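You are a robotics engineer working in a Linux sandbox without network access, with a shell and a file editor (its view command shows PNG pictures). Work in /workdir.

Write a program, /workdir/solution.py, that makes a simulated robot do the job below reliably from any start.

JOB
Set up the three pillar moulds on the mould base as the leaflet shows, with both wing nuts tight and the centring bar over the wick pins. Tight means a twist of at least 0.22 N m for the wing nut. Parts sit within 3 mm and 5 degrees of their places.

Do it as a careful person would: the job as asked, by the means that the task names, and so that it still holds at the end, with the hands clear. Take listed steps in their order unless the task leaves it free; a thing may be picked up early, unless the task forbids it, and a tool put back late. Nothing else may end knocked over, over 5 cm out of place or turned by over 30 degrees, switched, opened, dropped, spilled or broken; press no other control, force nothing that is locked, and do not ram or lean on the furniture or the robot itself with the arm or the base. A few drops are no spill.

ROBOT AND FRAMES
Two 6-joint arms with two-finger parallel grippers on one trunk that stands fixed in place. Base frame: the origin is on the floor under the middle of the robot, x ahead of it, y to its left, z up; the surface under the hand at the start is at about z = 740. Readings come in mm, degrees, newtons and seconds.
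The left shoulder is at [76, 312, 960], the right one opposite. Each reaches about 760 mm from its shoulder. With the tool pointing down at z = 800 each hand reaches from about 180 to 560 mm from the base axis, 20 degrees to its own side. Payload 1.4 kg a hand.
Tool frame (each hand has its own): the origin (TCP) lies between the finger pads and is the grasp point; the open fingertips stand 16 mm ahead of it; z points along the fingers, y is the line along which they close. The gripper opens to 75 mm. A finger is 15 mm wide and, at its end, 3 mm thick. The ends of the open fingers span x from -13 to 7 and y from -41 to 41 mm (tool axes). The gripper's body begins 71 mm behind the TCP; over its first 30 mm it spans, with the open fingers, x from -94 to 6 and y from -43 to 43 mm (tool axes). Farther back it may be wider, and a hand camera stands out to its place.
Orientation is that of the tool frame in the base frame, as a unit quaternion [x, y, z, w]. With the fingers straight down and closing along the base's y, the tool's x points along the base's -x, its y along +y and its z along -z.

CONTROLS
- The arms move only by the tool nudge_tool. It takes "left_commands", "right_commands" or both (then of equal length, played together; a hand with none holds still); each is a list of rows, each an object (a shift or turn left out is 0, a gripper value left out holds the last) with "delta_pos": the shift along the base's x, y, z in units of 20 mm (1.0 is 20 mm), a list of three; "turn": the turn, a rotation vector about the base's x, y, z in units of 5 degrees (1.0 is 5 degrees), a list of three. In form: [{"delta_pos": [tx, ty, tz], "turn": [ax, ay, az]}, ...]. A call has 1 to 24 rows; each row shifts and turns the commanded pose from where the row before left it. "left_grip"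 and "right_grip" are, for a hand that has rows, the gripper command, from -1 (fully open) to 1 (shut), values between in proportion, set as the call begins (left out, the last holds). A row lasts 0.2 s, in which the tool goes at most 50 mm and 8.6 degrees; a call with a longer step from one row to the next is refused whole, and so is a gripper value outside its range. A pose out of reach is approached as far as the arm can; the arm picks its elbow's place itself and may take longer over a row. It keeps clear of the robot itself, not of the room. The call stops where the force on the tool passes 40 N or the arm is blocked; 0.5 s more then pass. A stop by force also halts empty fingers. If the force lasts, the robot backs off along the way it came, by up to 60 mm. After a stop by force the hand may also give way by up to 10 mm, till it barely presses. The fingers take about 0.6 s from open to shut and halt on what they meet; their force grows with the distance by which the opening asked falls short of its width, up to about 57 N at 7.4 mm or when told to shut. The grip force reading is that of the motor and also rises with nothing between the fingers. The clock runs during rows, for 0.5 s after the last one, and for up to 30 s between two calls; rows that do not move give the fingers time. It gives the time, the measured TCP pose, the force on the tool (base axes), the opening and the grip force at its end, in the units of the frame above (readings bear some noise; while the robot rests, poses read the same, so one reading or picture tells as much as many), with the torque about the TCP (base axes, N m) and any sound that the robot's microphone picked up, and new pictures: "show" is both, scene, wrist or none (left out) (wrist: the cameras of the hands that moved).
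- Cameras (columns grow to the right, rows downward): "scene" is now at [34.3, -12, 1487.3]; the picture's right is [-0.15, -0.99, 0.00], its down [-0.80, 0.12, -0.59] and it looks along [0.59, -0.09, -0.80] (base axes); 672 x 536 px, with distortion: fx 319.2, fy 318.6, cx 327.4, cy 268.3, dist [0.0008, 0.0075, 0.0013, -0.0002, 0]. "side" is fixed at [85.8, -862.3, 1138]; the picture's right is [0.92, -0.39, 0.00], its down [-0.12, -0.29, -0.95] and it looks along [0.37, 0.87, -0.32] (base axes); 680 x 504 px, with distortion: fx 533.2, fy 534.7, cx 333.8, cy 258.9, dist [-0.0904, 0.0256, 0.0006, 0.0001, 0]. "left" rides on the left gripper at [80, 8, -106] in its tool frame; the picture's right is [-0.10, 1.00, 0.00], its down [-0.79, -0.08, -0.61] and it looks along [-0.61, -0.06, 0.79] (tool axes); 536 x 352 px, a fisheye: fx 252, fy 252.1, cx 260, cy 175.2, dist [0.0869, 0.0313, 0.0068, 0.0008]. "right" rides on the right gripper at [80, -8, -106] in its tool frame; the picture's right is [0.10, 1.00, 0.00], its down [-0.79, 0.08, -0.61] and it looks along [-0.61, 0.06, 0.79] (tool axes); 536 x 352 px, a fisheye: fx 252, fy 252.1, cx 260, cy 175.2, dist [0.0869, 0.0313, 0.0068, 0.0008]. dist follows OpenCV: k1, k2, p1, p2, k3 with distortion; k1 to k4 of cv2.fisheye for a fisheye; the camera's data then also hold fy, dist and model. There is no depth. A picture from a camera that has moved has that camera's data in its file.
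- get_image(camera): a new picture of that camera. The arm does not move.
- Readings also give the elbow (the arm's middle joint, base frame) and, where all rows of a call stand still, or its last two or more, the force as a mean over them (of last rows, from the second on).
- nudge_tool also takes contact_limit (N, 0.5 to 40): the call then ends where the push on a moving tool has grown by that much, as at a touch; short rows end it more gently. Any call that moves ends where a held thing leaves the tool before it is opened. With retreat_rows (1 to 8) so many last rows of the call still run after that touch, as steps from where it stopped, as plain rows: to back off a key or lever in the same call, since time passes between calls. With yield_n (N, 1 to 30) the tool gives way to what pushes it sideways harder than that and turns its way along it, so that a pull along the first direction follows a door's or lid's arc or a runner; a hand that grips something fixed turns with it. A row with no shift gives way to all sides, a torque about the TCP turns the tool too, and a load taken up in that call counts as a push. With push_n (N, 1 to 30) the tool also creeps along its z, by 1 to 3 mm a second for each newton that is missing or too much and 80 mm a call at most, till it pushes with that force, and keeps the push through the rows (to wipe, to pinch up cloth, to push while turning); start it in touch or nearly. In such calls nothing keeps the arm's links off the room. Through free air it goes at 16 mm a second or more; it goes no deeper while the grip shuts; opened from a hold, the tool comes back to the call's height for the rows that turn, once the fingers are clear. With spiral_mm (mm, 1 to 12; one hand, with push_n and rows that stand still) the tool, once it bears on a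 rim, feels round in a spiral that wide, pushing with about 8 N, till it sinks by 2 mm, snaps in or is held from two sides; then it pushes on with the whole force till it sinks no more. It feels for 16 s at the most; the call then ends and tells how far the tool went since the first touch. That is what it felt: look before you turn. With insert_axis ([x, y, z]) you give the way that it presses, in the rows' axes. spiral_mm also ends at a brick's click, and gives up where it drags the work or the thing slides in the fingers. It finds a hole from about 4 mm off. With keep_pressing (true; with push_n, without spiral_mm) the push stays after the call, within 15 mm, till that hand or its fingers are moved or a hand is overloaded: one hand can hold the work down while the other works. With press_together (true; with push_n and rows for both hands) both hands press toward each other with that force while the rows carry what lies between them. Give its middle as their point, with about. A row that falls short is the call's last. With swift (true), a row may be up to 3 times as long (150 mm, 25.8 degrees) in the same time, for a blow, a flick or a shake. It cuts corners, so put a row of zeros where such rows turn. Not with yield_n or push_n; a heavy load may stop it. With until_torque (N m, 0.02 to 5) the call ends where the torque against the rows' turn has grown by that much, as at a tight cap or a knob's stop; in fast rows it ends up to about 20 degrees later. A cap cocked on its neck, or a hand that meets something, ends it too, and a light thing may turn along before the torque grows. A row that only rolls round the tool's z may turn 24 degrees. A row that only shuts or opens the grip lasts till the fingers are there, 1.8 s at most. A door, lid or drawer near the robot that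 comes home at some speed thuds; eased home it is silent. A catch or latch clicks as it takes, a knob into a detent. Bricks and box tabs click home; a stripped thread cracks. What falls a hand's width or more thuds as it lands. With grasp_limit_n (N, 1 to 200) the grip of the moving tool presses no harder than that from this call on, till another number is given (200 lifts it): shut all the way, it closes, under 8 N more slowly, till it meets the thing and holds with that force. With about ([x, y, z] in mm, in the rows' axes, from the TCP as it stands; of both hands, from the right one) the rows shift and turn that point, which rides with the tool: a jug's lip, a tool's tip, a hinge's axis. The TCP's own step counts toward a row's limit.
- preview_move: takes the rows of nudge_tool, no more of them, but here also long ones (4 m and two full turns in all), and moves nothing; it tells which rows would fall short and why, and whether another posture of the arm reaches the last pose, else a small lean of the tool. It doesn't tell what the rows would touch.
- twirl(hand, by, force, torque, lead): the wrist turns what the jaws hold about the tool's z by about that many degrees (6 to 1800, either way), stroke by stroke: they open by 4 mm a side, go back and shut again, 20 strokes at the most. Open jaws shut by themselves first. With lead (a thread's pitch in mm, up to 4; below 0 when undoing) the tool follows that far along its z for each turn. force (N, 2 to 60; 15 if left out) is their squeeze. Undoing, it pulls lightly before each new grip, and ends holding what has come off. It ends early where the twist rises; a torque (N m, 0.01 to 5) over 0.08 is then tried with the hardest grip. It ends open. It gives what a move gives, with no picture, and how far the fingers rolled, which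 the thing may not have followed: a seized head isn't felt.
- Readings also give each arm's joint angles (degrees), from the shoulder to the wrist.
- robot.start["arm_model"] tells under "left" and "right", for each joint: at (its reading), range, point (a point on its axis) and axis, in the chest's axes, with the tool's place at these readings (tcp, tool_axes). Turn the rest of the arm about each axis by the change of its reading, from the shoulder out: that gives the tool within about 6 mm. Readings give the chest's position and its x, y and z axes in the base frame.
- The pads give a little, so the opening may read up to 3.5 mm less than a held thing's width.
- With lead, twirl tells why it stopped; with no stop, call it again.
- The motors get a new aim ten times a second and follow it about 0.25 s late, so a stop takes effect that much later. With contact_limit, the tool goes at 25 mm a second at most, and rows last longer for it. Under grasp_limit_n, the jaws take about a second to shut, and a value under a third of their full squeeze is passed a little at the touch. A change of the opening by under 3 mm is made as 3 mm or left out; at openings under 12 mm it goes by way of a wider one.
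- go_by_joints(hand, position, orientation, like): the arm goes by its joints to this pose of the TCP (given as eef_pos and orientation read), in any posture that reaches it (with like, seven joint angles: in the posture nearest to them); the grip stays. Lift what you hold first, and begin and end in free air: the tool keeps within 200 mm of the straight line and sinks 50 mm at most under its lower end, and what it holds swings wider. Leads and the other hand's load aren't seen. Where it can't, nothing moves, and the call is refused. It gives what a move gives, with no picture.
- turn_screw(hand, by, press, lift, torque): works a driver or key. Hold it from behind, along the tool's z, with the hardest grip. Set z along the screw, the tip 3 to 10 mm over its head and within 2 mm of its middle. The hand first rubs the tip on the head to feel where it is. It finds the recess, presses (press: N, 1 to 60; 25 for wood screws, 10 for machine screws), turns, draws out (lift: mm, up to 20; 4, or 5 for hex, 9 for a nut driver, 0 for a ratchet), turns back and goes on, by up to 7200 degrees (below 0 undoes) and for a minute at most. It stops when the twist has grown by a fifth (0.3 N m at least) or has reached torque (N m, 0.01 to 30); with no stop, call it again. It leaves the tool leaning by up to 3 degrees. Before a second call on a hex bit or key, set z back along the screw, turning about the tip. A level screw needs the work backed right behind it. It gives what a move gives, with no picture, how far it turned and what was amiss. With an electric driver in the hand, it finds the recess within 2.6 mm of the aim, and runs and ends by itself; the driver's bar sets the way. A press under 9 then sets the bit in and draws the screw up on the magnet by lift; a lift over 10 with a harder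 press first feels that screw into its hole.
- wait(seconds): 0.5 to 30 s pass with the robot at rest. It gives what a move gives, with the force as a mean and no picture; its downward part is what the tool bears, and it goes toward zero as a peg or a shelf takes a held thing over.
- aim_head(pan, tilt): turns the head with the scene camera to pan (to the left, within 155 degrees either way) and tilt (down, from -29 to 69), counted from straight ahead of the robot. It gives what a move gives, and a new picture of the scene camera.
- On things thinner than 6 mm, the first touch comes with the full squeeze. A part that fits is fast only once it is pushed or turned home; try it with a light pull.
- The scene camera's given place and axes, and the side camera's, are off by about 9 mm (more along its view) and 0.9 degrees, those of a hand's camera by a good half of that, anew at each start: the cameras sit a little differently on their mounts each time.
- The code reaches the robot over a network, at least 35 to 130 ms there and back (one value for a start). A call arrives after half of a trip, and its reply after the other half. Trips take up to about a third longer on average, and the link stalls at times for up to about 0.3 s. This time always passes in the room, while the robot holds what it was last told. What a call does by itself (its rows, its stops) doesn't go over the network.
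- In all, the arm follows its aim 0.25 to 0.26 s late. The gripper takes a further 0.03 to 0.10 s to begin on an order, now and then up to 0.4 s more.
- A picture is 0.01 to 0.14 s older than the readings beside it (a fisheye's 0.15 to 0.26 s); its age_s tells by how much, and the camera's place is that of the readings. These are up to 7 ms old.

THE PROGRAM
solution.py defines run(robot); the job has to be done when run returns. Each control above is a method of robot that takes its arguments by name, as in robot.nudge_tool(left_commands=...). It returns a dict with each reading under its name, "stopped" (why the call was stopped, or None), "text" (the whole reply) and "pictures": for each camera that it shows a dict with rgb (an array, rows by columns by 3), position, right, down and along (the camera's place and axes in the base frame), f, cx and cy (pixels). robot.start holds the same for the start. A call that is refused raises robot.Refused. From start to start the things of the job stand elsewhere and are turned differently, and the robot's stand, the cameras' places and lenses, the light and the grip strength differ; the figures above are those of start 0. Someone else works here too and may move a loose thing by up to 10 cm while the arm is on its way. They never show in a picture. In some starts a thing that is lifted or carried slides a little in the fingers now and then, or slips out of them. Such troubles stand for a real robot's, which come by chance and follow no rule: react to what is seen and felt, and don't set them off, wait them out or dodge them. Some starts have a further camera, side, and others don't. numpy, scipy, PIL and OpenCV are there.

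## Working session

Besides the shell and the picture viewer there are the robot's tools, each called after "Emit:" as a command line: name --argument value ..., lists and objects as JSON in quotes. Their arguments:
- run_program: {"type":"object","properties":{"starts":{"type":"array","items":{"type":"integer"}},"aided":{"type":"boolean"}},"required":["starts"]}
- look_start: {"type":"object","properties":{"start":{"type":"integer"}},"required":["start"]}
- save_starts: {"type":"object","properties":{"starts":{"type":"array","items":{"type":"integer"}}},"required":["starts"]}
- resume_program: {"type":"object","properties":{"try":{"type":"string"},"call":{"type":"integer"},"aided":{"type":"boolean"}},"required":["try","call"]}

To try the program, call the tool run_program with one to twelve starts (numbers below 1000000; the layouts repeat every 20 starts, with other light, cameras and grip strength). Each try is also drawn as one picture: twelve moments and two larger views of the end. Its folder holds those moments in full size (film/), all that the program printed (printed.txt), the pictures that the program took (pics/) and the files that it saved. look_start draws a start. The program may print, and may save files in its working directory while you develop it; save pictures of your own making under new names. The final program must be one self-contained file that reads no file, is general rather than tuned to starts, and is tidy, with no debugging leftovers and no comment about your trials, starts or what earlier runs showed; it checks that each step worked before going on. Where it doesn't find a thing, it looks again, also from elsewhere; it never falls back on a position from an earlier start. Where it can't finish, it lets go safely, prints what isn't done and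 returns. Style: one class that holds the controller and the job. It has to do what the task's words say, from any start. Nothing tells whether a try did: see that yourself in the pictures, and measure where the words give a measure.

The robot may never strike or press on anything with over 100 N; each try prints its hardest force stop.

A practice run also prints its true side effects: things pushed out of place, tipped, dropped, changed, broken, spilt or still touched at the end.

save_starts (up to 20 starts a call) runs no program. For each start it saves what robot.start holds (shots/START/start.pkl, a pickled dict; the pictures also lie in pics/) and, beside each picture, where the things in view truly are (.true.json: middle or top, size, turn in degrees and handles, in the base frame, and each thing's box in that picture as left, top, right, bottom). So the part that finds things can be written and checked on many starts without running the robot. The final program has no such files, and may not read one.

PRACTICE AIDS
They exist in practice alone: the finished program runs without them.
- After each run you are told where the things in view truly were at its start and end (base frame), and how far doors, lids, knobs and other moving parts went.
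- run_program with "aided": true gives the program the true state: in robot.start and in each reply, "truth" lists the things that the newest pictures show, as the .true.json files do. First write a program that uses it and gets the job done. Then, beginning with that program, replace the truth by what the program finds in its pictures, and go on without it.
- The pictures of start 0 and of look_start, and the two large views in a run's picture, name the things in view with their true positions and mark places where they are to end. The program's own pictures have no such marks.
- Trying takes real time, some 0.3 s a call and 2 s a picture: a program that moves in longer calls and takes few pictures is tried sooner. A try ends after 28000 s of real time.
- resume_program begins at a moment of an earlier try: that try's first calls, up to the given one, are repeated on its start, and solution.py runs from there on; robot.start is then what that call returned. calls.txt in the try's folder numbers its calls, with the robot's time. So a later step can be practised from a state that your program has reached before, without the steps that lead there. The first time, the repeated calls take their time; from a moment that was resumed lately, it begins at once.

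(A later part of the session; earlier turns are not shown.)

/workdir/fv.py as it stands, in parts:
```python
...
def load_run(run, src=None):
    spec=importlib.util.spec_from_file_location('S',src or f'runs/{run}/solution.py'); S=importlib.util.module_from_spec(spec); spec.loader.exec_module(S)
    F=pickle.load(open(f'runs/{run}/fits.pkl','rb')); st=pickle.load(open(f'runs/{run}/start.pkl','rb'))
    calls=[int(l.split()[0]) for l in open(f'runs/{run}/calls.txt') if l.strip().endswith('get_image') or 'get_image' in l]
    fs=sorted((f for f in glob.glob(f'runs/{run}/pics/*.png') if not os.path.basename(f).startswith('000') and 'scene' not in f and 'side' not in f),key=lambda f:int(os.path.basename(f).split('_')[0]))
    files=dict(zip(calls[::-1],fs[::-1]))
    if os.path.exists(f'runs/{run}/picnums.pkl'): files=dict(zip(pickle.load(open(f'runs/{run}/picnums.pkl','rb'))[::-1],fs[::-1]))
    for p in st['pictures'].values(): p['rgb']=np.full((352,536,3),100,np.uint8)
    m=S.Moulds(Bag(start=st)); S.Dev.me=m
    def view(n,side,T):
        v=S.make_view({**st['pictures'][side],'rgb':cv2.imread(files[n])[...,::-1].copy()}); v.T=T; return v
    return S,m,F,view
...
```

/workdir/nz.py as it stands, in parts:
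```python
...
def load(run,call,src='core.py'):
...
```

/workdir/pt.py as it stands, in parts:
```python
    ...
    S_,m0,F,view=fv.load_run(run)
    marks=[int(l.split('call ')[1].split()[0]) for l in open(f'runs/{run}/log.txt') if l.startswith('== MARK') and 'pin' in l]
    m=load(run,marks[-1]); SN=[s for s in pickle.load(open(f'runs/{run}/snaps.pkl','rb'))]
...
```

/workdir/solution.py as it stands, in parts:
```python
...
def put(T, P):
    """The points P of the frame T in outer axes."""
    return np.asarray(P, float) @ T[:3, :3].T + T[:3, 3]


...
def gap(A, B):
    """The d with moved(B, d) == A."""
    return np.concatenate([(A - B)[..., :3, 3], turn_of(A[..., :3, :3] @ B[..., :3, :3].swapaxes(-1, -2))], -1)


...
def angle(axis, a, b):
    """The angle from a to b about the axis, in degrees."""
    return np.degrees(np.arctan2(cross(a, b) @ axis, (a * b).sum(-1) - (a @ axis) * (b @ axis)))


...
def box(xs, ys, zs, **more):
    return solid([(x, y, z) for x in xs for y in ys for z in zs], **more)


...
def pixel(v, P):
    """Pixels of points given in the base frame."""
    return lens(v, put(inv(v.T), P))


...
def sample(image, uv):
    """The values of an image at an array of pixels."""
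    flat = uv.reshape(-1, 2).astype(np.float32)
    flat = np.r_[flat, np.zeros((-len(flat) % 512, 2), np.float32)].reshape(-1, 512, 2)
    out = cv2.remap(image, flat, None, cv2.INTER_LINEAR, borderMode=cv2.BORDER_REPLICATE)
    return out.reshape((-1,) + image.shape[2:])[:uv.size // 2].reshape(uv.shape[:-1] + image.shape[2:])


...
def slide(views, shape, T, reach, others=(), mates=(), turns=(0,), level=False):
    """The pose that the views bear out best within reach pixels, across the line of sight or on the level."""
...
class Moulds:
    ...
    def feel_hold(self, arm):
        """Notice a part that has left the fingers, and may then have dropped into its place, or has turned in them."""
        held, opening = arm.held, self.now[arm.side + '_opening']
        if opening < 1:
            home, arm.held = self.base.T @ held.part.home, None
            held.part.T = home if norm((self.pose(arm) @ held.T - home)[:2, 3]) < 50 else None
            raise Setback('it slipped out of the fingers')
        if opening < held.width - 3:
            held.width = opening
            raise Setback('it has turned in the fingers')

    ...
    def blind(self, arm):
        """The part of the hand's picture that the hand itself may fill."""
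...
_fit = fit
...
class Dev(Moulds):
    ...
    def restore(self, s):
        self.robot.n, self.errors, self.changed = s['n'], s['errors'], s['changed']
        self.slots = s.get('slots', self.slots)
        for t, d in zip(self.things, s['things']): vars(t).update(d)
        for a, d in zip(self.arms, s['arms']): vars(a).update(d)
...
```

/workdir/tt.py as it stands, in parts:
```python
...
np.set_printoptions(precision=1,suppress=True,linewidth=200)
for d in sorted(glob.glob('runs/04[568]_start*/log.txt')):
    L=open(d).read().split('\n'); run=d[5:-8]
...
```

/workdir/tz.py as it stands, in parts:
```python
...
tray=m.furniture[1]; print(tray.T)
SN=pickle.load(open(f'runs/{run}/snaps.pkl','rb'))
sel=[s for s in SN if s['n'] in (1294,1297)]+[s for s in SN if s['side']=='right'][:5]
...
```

View /workdir/v/a.png

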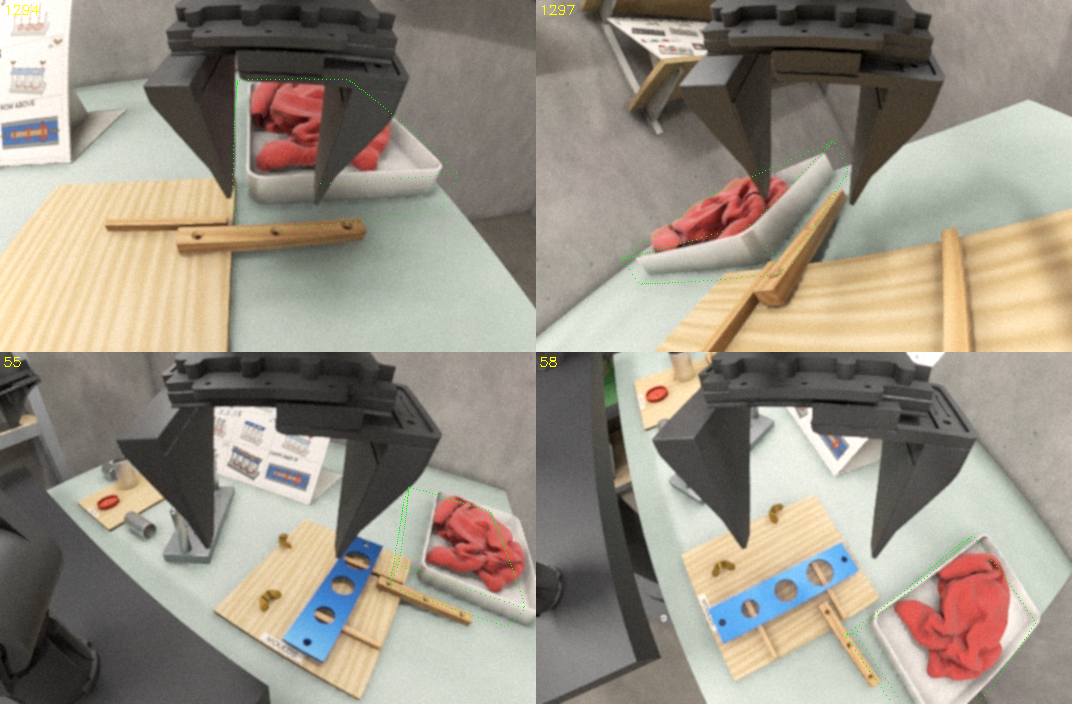

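```bash
cd /workdir; sed -n 76,345p src/vis.py
```

```text
def angle(axis, a, b):
    """The angle from a to b about the axis, in degrees."""
    return np.degrees(np.arctan2(cross(a, b) @ axis, (a * b).sum(-1) - (a @ axis) * (b @ axis)))


def heading(T):
    """The turn of a pose about the vertical, without its lean."""
    return spin(Z, angle(Z, X, T[:3, 0]))


def wrap(degrees, period=360):
    return (degrees + period / 2) % period - period / 2


def frames(p, R):
    """An array of poses from arrays of places and axes."""
    T = np.zeros(np.broadcast_shapes(np.shape(p)[:-1], np.shape(R)[:-2]) + (4, 4))
    T[..., :3, :3], T[..., :3, 3], T[..., 3, 3] = R, p, 1
    return T


def spread(*axes):
    """All combinations of the given values, one flat array for each axis."""
    return [a.ravel() for a in np.meshgrid(*(np.asarray(a, float) for a in axes), indexing='ij')]


# Shapes and how cameras see them

BRASSY = .56
CHANNELS = {None: [1, 1, 1, 0, 0], 'red': [0, 0, 0, 1, 0], 'brass': [0, 0, 0, 0, 1]}


def solid(points, sign=1, style='step', pitch=3.0, tint=None):
    """A convex body (sign 1) or cavity (sign -1) with sample points along its edges."""
    points = np.asarray(points, float)
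    hull = ConvexHull(points)
    normals = hull.equations[:, :3]
    rows = []
    for i, face in enumerate(hull.simplices):
        for k, j in enumerate(hull.neighbors[i]):
            if j > i and normals[i] @ normals[j] < .99999:
                a, b = points[np.delete(face, k)]
                length = norm(b - a)
                n = max(1, round(length / pitch))
                rows += [np.r_[a + (b - a) * (s + .5) / n, (b - a) / length, normals[i], normals[j], length / n]
                         for s in range(n)]
    return Bag(sign=sign, style=style, tint=tint, planes=np.unique(hull.equations.round(5), axis=0),
               edges=np.array(rows), points=points[hull.vertices], centre=points.mean(0),
               reach=norm(points - points.mean(0), axis=1).max())


def ring(r, z, x=0., n=None):
    """Points on a level circle."""
    a = np.linspace(0, 2 * np.pi, n or (48 if r > 12 else 24 if r > 3 else 16), endpoint=False)
    r = r / np.cos(a[1] / 2) ** .7
    return np.c_[x + r * np.cos(a), r * np.sin(a), z + 0 * a]


def rod(r, z0, z1, x=0., r1=None, **more):
    """An upright cylinder or cone."""
    low = ring(r, z0, x)
    return solid(np.r_[low, ring(r1 or r, z1, x, len(low))], **more)


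def box(xs, ys, zs, **more):
    return solid([(x, y, z) for x in xs for y in ys for z in zs], **more)


def depth_in(solids, P, D, start=.15, end=None):
    """How much material the rays P + t D pass for t from start to end."""
    total = np.zeros(len(P))
    end = np.full(len(P), 1e4) if end is None else end
    for s in solids:
        w = s.centre - P
        near = np.flatnonzero((w * w).sum(1) - (w * D).sum(1) ** 2 < s.reach ** 2)
        if len(near):
            rate = D[near] @ s.planes[:, :3].T
            t = -(P[near] @ s.planes[:, :3].T + s.planes[:, 3]) / np.where(abs(rate) < 1e-9, 1e-9, rate)
            t0 = np.maximum(np.where(rate <= -1e-9, t, -1e9).max(1), start)
            t1 = np.minimum(np.where(rate > -1e-9, t, 1e9).min(1), end[near])
            total[near] += s.sign * np.maximum(t1 - t0, 0)
    return total


def make_view(pic, white=1.):
    """A picture with its camera, freed of the colour cast, and the channels in which edges are sought."""
    rgb = pic['rgb']
    axes = Rotation.from_matrix(np.array([pic['right'], pic['down'], pic['along']], float).T).as_matrix()
    v = Bag(rgb=rgb, T=frame(pic['position'], axes), f=(pic['f'], pic.get('fy', pic['f'])),
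            c=(pic['cx'], pic['cy']), k=list(pic.get('dist', [0] * 5)),
            fish=pic.get('model') == 'fisheye', size=np.array(rgb.shape[1::-1]))
    v.smooth = cv2.GaussianBlur((rgb / white).astype(np.float32), (0, 0), .6)
    v.level = float(np.percentile(v.smooth[..., 1], 80))
    r, g, b = np.moveaxis(v.smooth, 2, 0) * (180 / v.level)
    v.channels = np.dstack([(r + g + b) / 3, 1.6 * (r - g), 1.1 * ((r + g) / 2 - b),
                            *(np.minimum(tint_map(v, tint), 1.1) * 120 for tint in ('red', 'brass'))])
    v.free = np.ones(rgb.shape[:2], np.uint8)
    return v


def tint_map(v, tint):
    """How well each pixel answers to a tint, from about 0 to about 1."""
    r, g, b = np.moveaxis(v.smooth, 2, 0)
    total = r + g + b + .15 * v.level
    if tint == 'brass':
        brass = (np.minimum(r, g) - b) / total / .24
        glare = np.clip((v.rgb[..., 1].astype(np.float32) - 218) / 55, 0, 1)
        patches = cv2.connectedComponents((brass + glare > BRASSY).astype(np.uint8))[1]
        share = np.bincount(patches.ravel(), (brass > BRASSY).ravel()) / np.maximum(np.bincount(patches.ravel()), 1)
        return brass + glare * (share > .1)[patches]
    return {'red': lambda: (r - g) / total / .33,
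            'blue': lambda: (b - r) / total / .3,
            'wood': lambda: np.minimum((r - b) / total / .1, 3 - 4 * tint_map(v, 'red')),
            'grey': lambda: np.minimum(1.3 - (2 * g - r - b) / total / .03, 2 - abs(r - b) / total / .04),
            'gold': lambda: (tint_map(v, 'brass') - .5) / .2,
            'shade': lambda: 2 - g / v.level / .4}[tint]()


def lens(v, C):
    """Pixels of points given in the camera's frame."""
    k, (x, y, z) = v.k, np.moveaxis(C, -1, 0)
    if v.fish:
        r = np.sqrt(x * x + y * y) + 1e-9
        t = np.minimum(np.arctan2(r, z), 1.6)
        tt = t * t
        m = t * (1 + tt * (k[0] + tt * (k[1] + tt * (k[2] + tt * k[3])))) / r
        x, y = x * m, y * m
    else:
        x, y = np.clip([x, y] / np.maximum(z, 1), -2, 2)
        rr = x * x + y * y
        m = 1 + rr * (k[0] + rr * (k[1] + rr * k[4]))
        x, y = x * m + 2 * k[2] * x * y + k[3] * (rr + 2 * x * x), y * m + 2 * k[3] * x * y + k[2] * (rr + 2 * y * y)
    return np.stack([x * v.f[0] + v.c[0], y * v.f[1] + v.c[1]], -1)


def pixel(v, P):
    """Pixels of points given in the base frame."""
    return lens(v, put(inv(v.T), P))


def ray(v, uv):
    """The direction of sight through a pixel."""
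    uv = np.asarray(uv, float)
    w = (uv - v.c) / v.f
    for _ in range(40):
        r = norm(w, axis=-1, keepdims=True) + 1e-9
        C = np.concatenate([w * np.sin(r) / r, np.cos(r)] if v.fish else [w, r * 0 + 1], -1)
        w = w + .5 * (uv - lens(v, C * 100)) / v.f
    return unit(C) @ v.T[:3, :3].T


def at_height(v, uv, z):
    """The point of the level z that a pixel shows."""
    d = ray(v, uv)
    return v.T[:3, 3] + d * ((z - v.T[2, 3]) / np.minimum(d[..., 2], -.05))[..., None]


def sample(image, uv):
    """The values of an image at an array of pixels."""
    flat = uv.reshape(-1, 2).astype(np.float32)
    flat = np.r_[flat, np.zeros((-len(flat) % 512, 2), np.float32)].reshape(-1, 512, 2)
    out = cv2.remap(image, flat, None, cv2.INTER_LINEAR, borderMode=cv2.BORDER_REPLICATE)
    return out.reshape((-1,) + image.shape[2:])[:uv.size // 2].reshape(uv.shape[:-1] + image.shape[2:])


def edges_seen(v, shape, T, bodies):
    """The edge points of a shape at T that the view should show; of a tinted shape only its silhouette."""
    eye = put(inv(T), v.T[:3, 3])
    rows = []
    for s in shape:
        if s.style:
            e = s.edges
            d = eye - e[:, :3]
            limb = (d * e[:, 6:9]).sum(1) * (d * e[:, 9:12]).sum(1) < 0
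            sharp = (e[:, 6:9] * e[:, 9:12]).sum(1) < .8
            keep = limb if s.tint or s.style == 'limb' else sharp | (limb & (s.sign > 0))
            if s.style in ('line', 'top'):
                keep = e[:, 2] > s.points[:, 2].max() - .01
            e = e[keep]
            manner = np.tile([s.style == 'line', *CHANNELS[s.tint]], (len(e), 1))
            rows.append(np.c_[put(T, e[:, :3]), e[:, 3:6] @ T[:3, :3].T, e[:, 12], manner])
    e = np.concatenate(rows)
    uv = pixel(v, e[:, :3])
    ok = ((uv > 3) & (uv < v.size - 4)).all(1)
    ok[ok] = v.free[tuple(uv[ok, ::-1].round().astype(int).T)] > 0
    for body, at in bodies:
        Q = put(inv(at), e[ok, :3])
        D = put(inv(at), v.T[:3, 3]) - Q
        start = -300 if body is shape and shape[0].tint else .15
        ok[ok] = depth_in(body, Q, unit(D), start, norm(D, axis=1)) < .3
    return e[ok]


def outline(v, shape, T, others=(), mates=()):
    """What the view should show of a shape at T and of the mates that are fixed to it, with the others in the way."""
    bodies = [(shape, T), *((mate, T @ at) for mate, at in mates)]
    e = np.concatenate([edges_seen(v, *body, [*bodies, *others]) for body in bodies])
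    uv = pixel(v, e[:, :3])
    along = pixel(v, e[:, :3] + .1 * e[:, 3:6]) - uv
    return Bag(P=put(inv(T), e[:, :3]), uv=uv, normal=unit(along[:, ::-1] * [1, -1]), line=e[:, 7] > 0,
               channels=e[:, 8:], span=np.minimum(norm(along, axis=1) * 10 * e[:, 6], 6))


def profiles(v, o, reach):
    """Edge strength across each outline point, every half pixel."""
    s = np.arange(-2 * reach - 3, 2 * reach + 3.1) / 2
    along = o.normal[:, ::-1] * [1, -1]
    uv = o.uv[:, None, None] + o.normal[:, None, None] * s[:, None, None] + along[:, None, None] * np.c_[[-1, 0, 1]]
    I = sample(v.channels, uv).mean(2) * o.channels[:, None]
    step = norm(I[:, 4:-2] - I[:, 2:-4], axis=2)
    dip = np.maximum(np.minimum(I[:, 6:, 0], I[:, :-6, 0]) - I[:, 3:-3, 0], 0)
    dip = np.where(dip > 0, (I[:, 6:, 0] + I[:, :-6, 0]) / 2 - I[:, 3:-3, 0], 0)
    return s[3:-3], np.where(o.line[:, None], dip, step)


def match(v, o, reach):
    """The nearest clear edge across each outline point: its offset in pixels and its weight."""
    s, g = profiles(v, o, reach)
    mid, before, after = g[:, 1:-1], g[:, :-2], g[:, 2:]
    worth = (mid >= before) * (mid > after) * mid / (mid + 12) * np.exp(-(s[1:-1] / reach) ** 2)
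    i = np.arange(len(g)), worth.argmax(1)
    offset = s[1:-1][i[1]] + .25 * (after[i] - before[i]) / np.maximum(2 * mid[i] - before[i] - after[i], 1e-3)
    weight = (worth[i] > 0) * mid[i] ** 2 / (mid[i] ** 2 + 36)
    return np.clip(offset, -reach, reach), weight


def fit(views, shape, T, doubt, others=(), reaches=(5, 3, 2, 2), prior=None, slack=.01, mates=()):
    """Move the shape till its edges lie on those in the views.

    doubt is how far (mm, degrees) the prior may be off; each view may be shifted by about slack mm."""
    prior = T if prior is None else prior
    n = 6 + 2 * len(views)
    stiff = np.diag([0] * 6 + [(norm(v.T[:3, 3] - T[:3, 3]) / v.f[0] / slack) ** 2 for v in views for _ in 'uv'])
    stiff[:6, :6] = np.diag(1 / np.array(doubt, float) ** 2) if np.ndim(doubt) == 1 else np.linalg.inv(doubt)
    shifts = np.zeros((len(views), 2))
    for reach in reaches:
        rows, misses, weights, spans = [], [], [], []
        for i, v in enumerate(views):
            o = outline(v, shape, T, others, mates)
            if len(o.P) > 5:
                A = np.zeros((len(o.P), n))
                A[:, :6] = np.transpose([((pixel(v, put(moved(T, d), o.P)) - o.uv) * o.normal).sum(1) * 20
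                                         for d in np.eye(6) / 20])
                A[:, 6 + 2 * i:8 + 2 * i] = o.normal
                o.uv = o.uv + shifts[i]
                offset, weight = match(v, o, reach)
                rows, misses, weights, spans = rows + [A], misses + [-offset], weights + [weight], spans + [o.span]
        if not rows:
            return Bag(T=T, score=0., seen=0., info=stiff[:6, :6])
        A, r, weight, span = map(np.concatenate, (rows, misses, weights, spans))
        d = np.zeros(n)
        for soft in (reach / 2, reach / 3, reach / 4, reach / 5):
            w = .5 * weight * span / (1 + ((r + A @ d) / soft) ** 2)
            info = A.T @ (A * w[:, None]) + stiff
            d = -np.linalg.solve(info, A.T @ (w * r) + stiff @ np.r_[gap(T, prior), shifts.ravel()])
        T, shifts = moved(T, d[:6]), shifts + d[6:].reshape(-1, 2)
    return Bag(T=T, score=(weight * span) @ np.exp(-(r + A @ d) ** 2) / span.sum(), seen=span.sum(),
               info=np.linalg.inv(np.linalg.inv(info)[:6, :6]))


def best_of(fits):
    return max(fits, key=lambda f: f.score)


def grain(image):
    """Edge direction as a doubled-angle vector that saturates with contrast."""
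    gx, gy = (cv2.Sobel(image, -1, *d).reshape(image.shape[:2] + (-1,)) / 8 for d in ((1, 0), (0, 1)))
    return np.dstack([(gx * gx - gy * gy).sum(2), 2 * (gx * gy).sum(2)]) / ((gx * gx + gy * gy).sum(2) + 30)[..., None]
```

```bash
cd /workdir; cat > tz2.py <<'E'
import sys,re,pickle,numpy as np,cv2
sys.path.insert(0,'src')
from fv import load_run
rows=[]
for run in sys.argv[1:]:
    S,m,F,view=load_run(run,'solution.py')
    L=open(f'runs/{run}/log.txt').read().split('\n')
    marks=[int(l.split('call ')[1].split()[0]) for l in L if l.startswith('== MARK')]
    m.robot=S.Bag(n=0); S.Dev.restore(m,pickle.load(open(f'runs/{run}/state{marks[1]}.pkl','rb')))
    tray=m.furniture[1]; print(run,tray.T[:3,3],S.angle(S.Z,S.X,tray.T[:3,0]))
    SN=[s for s in pickle.load(open(f'runs/{run}/snaps.pkl','rb')) if marks[0]<s['n']<marks[1] and s['side']=='right'][:5]
    vs=[view(s['n'],s['side'],s['T']) for s in SN]; ims=[]
    for z in 778,786,794:
        x,y=np.meshgrid(np.arange(-200,200),np.arange(160,-160,-1)); P=S.put(tray.T,np.dstack([x,y,0*x+z-740]))
        tot,w=0,1e-3
        for v in vs:
            uv=S.pixel(v,P); I=S.sample(v.rgb.astype(np.float32),uv); k=S.sample(np.pad(np.ones((348,532),np.float32),2),uv)*(I.max(2)>95)
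            tot,w=tot+I*k[...,None],w+k[...,None]
        im=(tot/w).astype(np.uint8).copy(); cv2.rectangle(im,(200-152,160-104),(200+152,160+104),(0,160,0),1); cv2.putText(im,f'{run} {z}',(5,15),0,.5,(0,0,255)); ims.append(im)
    rows.append(np.hstack(ims))
cv2.imwrite('v/a.png',np.vstack(rows)[...,::-1])
E
python tz2.py 051_start307 051_start313 051_start306
```

```text
051_start307 [ 578.8 -608.6  740. ] 2.049592340941857
051_start313 [ 586.1 -575.1  740.1] 0.2514443356591704
051_start306 [ 733.8 -582.   740.1] 0.5651906522370086
```

View /workdir/v/a.png

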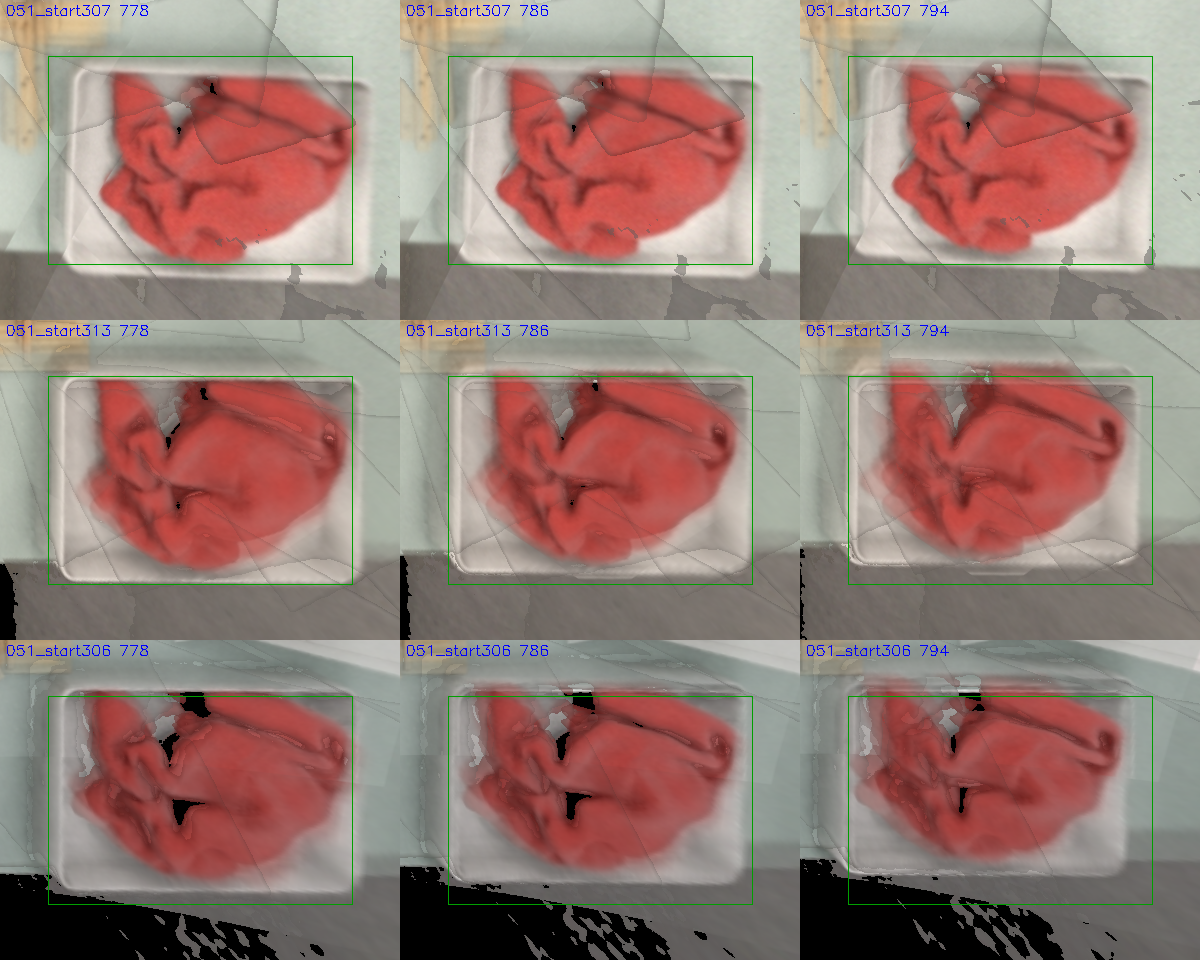

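```bash
cd /workdir; cat > tz3.py <<'E'
import sys,re,pickle,glob,numpy as np,cv2
sys.path.insert(0,'src')
from fv import load_run
np.set_printoptions(precision=1,suppress=True,linewidth=220)
ims=[]
for d in sorted(glob.glob('runs/04[568]_start*/log.txt')+glob.glob('runs/051_*/log.txt')):
    run=d[5:-8]; L=open(d).read().split('\n')
    marks=[int(l.split('call ')[1].split()[0]) for l in L if l.startswith('== MARK')]
    if len(marks)<2: continue
    S,m,F,view=load_run(run,'solution.py')
    m.robot=S.Bag(n=0); S.Dev.restore(m,pickle.load(open(f'runs/{run}/state{marks[1]}.pkl','rb')))
    tray=m.furniture[1]
    if tray.T is None: print(run,'none'); continue
    SN=[s for s in pickle.load(open(f'runs/{run}/snaps.pkl','rb')) if marks[0]<s['n']<marks[1]][:10]
    vs=[]
    for s in SN:
        v=view(s['n'],s['side'],s['T']); arm=getattr(m,s['side']); m.now={**m.now,arm.side+'_opening':s['opening']}
        dark=(v.smooth.max(2)<.55*v.level)&(np.ptp(v.smooth,axis=2)<.12*v.level)
        v.free=1-cv2.dilate(cv2.morphologyEx(m.blind(arm)&dark,cv2.MORPH_OPEN,np.ones((3,3))),np.ones((7,7))); vs.append(v)
    out=[]
    for shape in [S.box((-154,154),(-105,105),(38,39),pitch=8,style='top')],:
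        T=S.slide(vs,shape,tray.T,24,turns=(-4,-2,0,2,4),level=True)
        f=S._fit(vs,shape,T,[9,9,.3,.2,.2,3],reaches=(6,4,3,2),slack=2)
        out.append(f"{S.gap(f.T,tray.T)} {f.score:.2f} {f.seen:.0f}")
    print(run,*out,flush=True)
    x,y=np.meshgrid(np.arange(-190,190,1.6),np.arange(140,-140,-1.6)); P=S.put(f.T,np.dstack([x,y,0*x+39]))
    tot,w=0,1e-3
    for v in vs[5:]:
        uv=S.pixel(v,P); I=S.sample(v.rgb.astype(np.float32),uv); k=S.sample(np.pad(v.free[2:-2,2:-2].astype(np.float32),2),uv)
        tot,w=tot+I*k[...,None],w+k[...,None]
    im=(tot/w).astype(np.uint8).copy(); cv2.rectangle(im,(int(36/1.6),int(35/1.6)),(int(344/1.6),int(245/1.6)),(0,160,0),1); cv2.putText(im,f'{run} {f.score:.2f}',(5,12),0,.4,(0,0,255)); ims.append(im)
while len(ims)%5: ims.append(ims[0]*0)
cv2.imwrite('v/a.png',np.vstack([np.hstack(ims[i:i+5]) for i in range(0,len(ims),5)])[...,::-1])
E
python tz3.py
```

```text
045_start1 [ 12.9 -16.6  -0.6   0.6  -0.    0.3] 0.61 1591
045_start14 [  5.1 -13.3  -0.4   0.3   0.1  -0. ] 0.60 1580
045_start16 [ 10.6 -18.6  -0.4   0.6  -0.   -1.3] 0.53 1763
045_start17 [  6.3 -13.9  -0.4   0.1  -0.   -0.2] 0.57 1456
045_start18 [ 11.1 -25.7  -0.3   0.2  -0.1   0.1] 0.57 1302
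045_start2 [  8.8 -19.4  -0.4   0.3   0.3  -0.8] 0.63 1553
045_start4 [-4.   6.8 -0.2  0.6 -0.3  1.2] 0.62 1841
045_start6 [-2.7 -3.1 -0.4  0.1 -0.1 -1. ] 0.49 1460
045_start8 [-5.4  7.  -0.2  0.6 -0.2 -0.5] 0.66 1773
046_start103 [ 13.2 -16.9  -0.1   0.4   0.   -1.3] 0.48 1664
046_start105 [ 8.9  6.5 -0.6  0.5  0.2 -0.1] 0.65 1730
046_start107 [-11.1  -1.4  -0.4   0.6  -0.2  -0.5] 0.60 1958
046_start110 [  4.7 -20.1  -0.6   0.7  -0.2  -1.4] 0.66 1834
046_start111 [  5.8 -10.9  -0.3   0.2  -0.1  -0.9] 0.57 1348
046_start112 [  8.5 -12.1  -0.6   0.2   0.1  -0.5] 0.51 1538
046_start13 [ 12.3 -14.8  -0.2   0.4  -0.2   0.7] 0.60 1317
046_start16 [  9.2 -18.6  -0.2   0.4  -0.1  -1.2] 0.58 1689
046_start17 [  3.6 -14.5  -0.3   0.1  -0.   -0.1] 0.57 1321
046_start2 [  8.6 -19.9  -0.4   0.3   0.3  -0.3] 0.62 1553
046_start6 [-6.1 -1.  -0.3  0.1 -0.2  0.1] 0.51 1385
048_start214 [11.8 -9.5 -0.2  0.7  0.1 -0.1] 0.67 1485
048_start218 [-6.   5.2  0.  -0.2 -0.  -1.3] 0.50 1777
051_start306 [-0.2  5.4 -0.3  0.2  0.1 -0.3] 0.52 1314
051_start307 [ 16.5 -15.1  -0.4   0.5  -0.1  -1.8] 0.52 1589
051_start313 [ 6.6 -0.2 -0.5  0.4 -0.2 -0.3] 0.64 1755
051_start317 [ 11.1 -12.8  -0.    0.2  -0.1   0.4] 0.66 1155
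```

View /workdir/v/a.png

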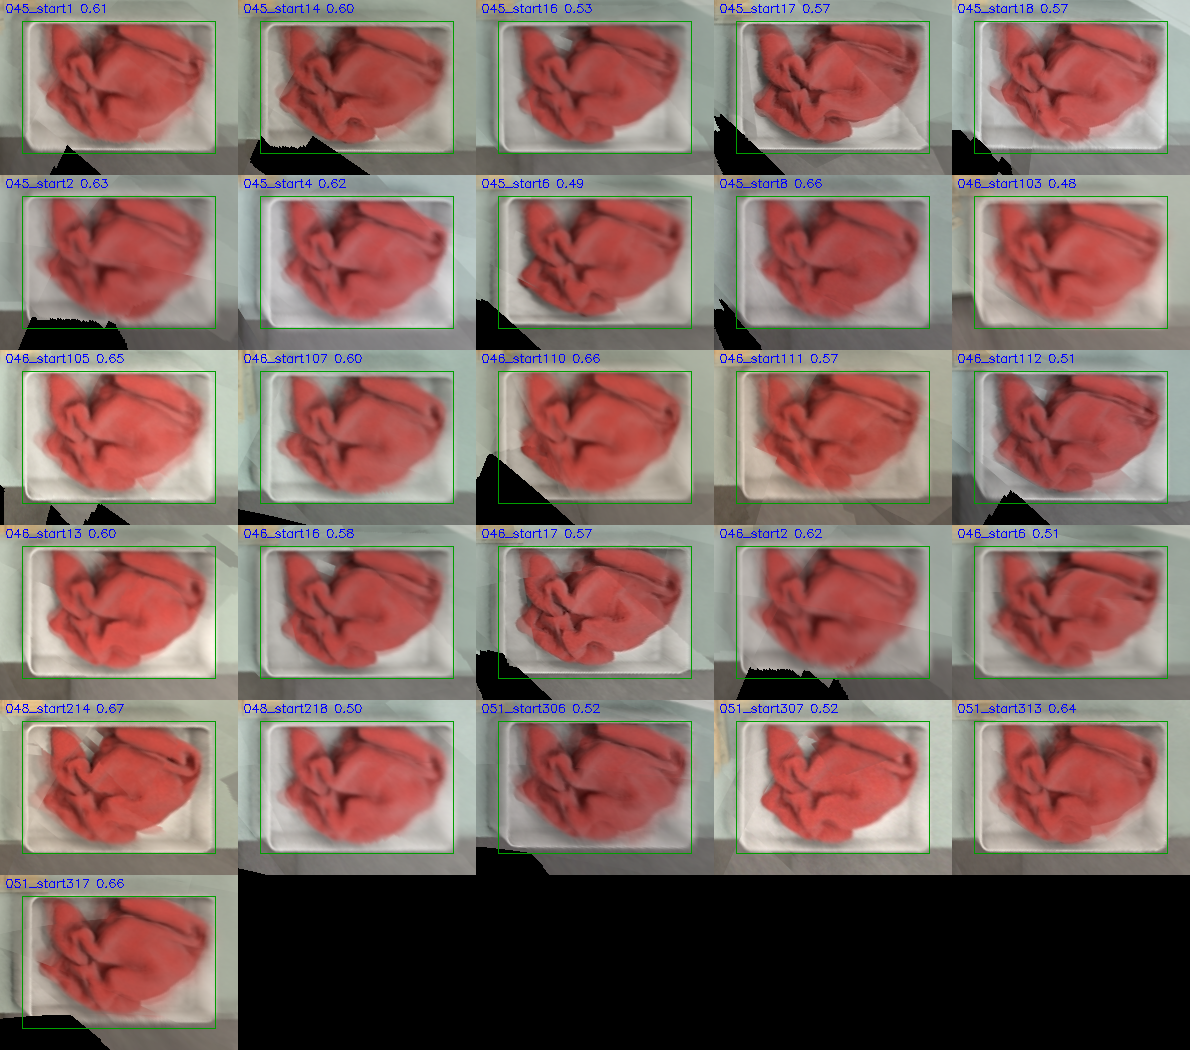

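```bash
cd /workdir; ls; wc -l src/*.py; cat mk.py
```

```text
003_start18.pkl
003_start5.pkl
D.pkl
G.pkl
acc.py
aim.py
all.py
an.py
build.py
bz.py
cam.py
cl.py
core.py
d0.txt
d1.py
d1.txt
d10.py
d2.py
d3.py
d4.py
d5.py
d6.py
d7.py
d8.py
d9.py
data.py
dev.py
devsol.py
devtail.py
dry.py
e1.py
e2.py
e3.py
e4.py
e5.py
e6.py
e7.py
ed.py
fake.py
fv.py
layouts.txt
lib0.py
lint.py
lm.py
lm2.py
lt.py
m1.py
mem.py
mk.py
mont.py
nutfit.pkl
nz.py
o1.txt
o2.txt
old_vis.py
oor.py
osc.py
pics
pins.py
pk.py
pk2.py
prof.py
pt.py
pv.py
pw.py
q1.py
q2.py
replay.py
rest.py
rest2.py
rf.py
runs
s1.py
s10.py
s11.py
s12.py
s2.py
s3.py
s4.py
s5.py
s6.py
s7.py
s8.py
s9.py
shots
sl.py
sol_047.py
sol_050.py
solution.py
src
src_old1
src_old10
src_old11
src_old12
src_old2
src_old3
src_old4
src_old5
src_old6
src_old7
src_old8
src_old9
st.py
start0
sw.py
t1.py
t10.py
t11.py
t12.py
t13.py
t14.py
t15.py
t16.py
t17.py
t18.py
t19.py
t2.py
t20.py
t21.py
t22.py
t23.py
t24.py
t25.py
t26.py
t27.py
t28.py
t29.py
t3.py
t30.py
t31.py
t4.py
t5.py
t6.py
t7.py
t8.py
t9.py
t_list.py
t_list2.py
t_plan.py
td1.py
td2.py
tmp
tp.py
tq.py
tq2.py
tt.py
tz.py
tz2.py
tz3.py
v
w2.py
w3.py
w4.py
why.py
wrapit.py
x1.py
x2.py
x3.py
x4.py
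x5.py
x6.py
   442 src/ctl.py
   216 src/find.py
   577 src/job.py
   158 src/kin.py
    52 src/seek.py
   183 src/shapes.py
   370 src/vis.py
  1998 total
# mk.py [script.py [run call]]
import sys,base64
def body(f):
    t=open(f).read(); return (t.split('#--\n',1)[1] if '#--\n' in t else t).strip('\n')
main='\n\n\n'.join(body('src/'+f+'.py') for f in ('vis','kin','shapes','seek','ctl'))+'\n\n'+body('src/find.py')+'\n\n'+body('src/job.py')+'\n'
open('core.py','w').write(main)
if len(sys.argv)>1:
    st='STATES = {}'
    if len(sys.argv)>2:
        b=lambda f:base64.b64encode(open(f'runs/{sys.argv[2]}/{f}.pkl','rb').read()).decode()
        st=f"STATES = dict(state='{b('state'+sys.argv[3])}', start='{b('start')}')"
    main+='\n\n'+st+'\n'+body('devtail.py')+'\n'+body(sys.argv[1])+'\n'
open('solution.py','w').write(main)
```

Emit:
look_start --start 17

```text
time: 0.0
left_eef_pos: [240.0, 486.6, 1011.4]
left_orientation: [0.0, 1.0, 0.008, -0.001]
left_force: [0.0, 0.2, 0.1]
left_ft_torque: [0.01, 0.03, 0.0]
left_opening: 75.0
left_gripper_force: 0.0
left_joint angles: [-39.4, 4.1, 0.0, 93.3, 82.2, 90.7, -39.3]
left_elbow: [90.1, 324.9, 1223.2]
right_eef_pos: [254.0, -100.0, 1012.9]
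right_orientation: [-0.003, 1.0, 0.003, 0.0]
right_force: [-0.4, -0.5, 0.4]
right_ft_torque: [0.02, 0.01, 0.03]
right_opening: 75.0
right_gripper_force: 0.0
right_joint angles: [40.0, 8.7, 0.0, 87.7, 83.4, 89.7, 39.7]
right_elbow: [106.1, -261.0, 1220.9]
chest position: [0.1, 0.0, 960.1]
chest axes: [[1.0, 0.0, 0.0], [0.0, 1.0, 0.0], [0.0, 0.0, 1.0]]
head pan, tilt: [-11.0, 59.0]
pictures: runs/052_start17/pics/000_scene.png, runs/052_start17/pics/000_right.png, runs/052_start17/pics/000_left.png, runs/052_start17/pics/000_side.png
```

```bash
cd /workdir; uptime; ls -lt --time-style=full-iso | head -8; ls -ltd --time-style=full-iso runs/* | head -4; cmp core.py sol_050.py && echo "core == sol_050"; wc -l solution.py sol_050.py
```

```text
 21:26:38 up 1 day,  2:45,  0 users,  load average: 0.01, 0.01, 0.00
total 1512
drwxr-xr-x 154 agent agent   4096 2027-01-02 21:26:37.324989586 +0000 runs
-rw-r--r--   1 agent agent   2067 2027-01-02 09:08:28.043121538 +0000 tz3.py
-rw-r--r--   1 agent agent   1289 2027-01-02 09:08:05.089155685 +0000 tz2.py
-rw-r--r--   1 agent agent    624 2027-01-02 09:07:36.868344020 +0000 tz.py
-rw-r--r--   1 agent agent   1125 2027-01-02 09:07:23.453276074 +0000 bz.py
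-rw-r--r--   1 agent agent   1488 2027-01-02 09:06:55.619117640 +0000 nz.py
-rw-r--r--   1 agent agent 113504 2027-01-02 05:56:10.594812102 +0000 solution.py
drwxr-xr-x 3 agent agent 4096 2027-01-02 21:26:38.080989618 +0000 runs/052_start17
drwxr-xr-x 4 agent agent 4096 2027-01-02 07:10:56.230824104 +0000 runs/051_start306
drwxr-xr-x 4 agent agent 4096 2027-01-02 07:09:02.246819297 +0000 runs/051_start307
drwxr-xr-x 4 agent agent 4096 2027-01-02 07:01:26.710800083 +0000 runs/051_start317
core == sol_050
  2122 solution.py
  1996 sol_050.py
  4118 total
```

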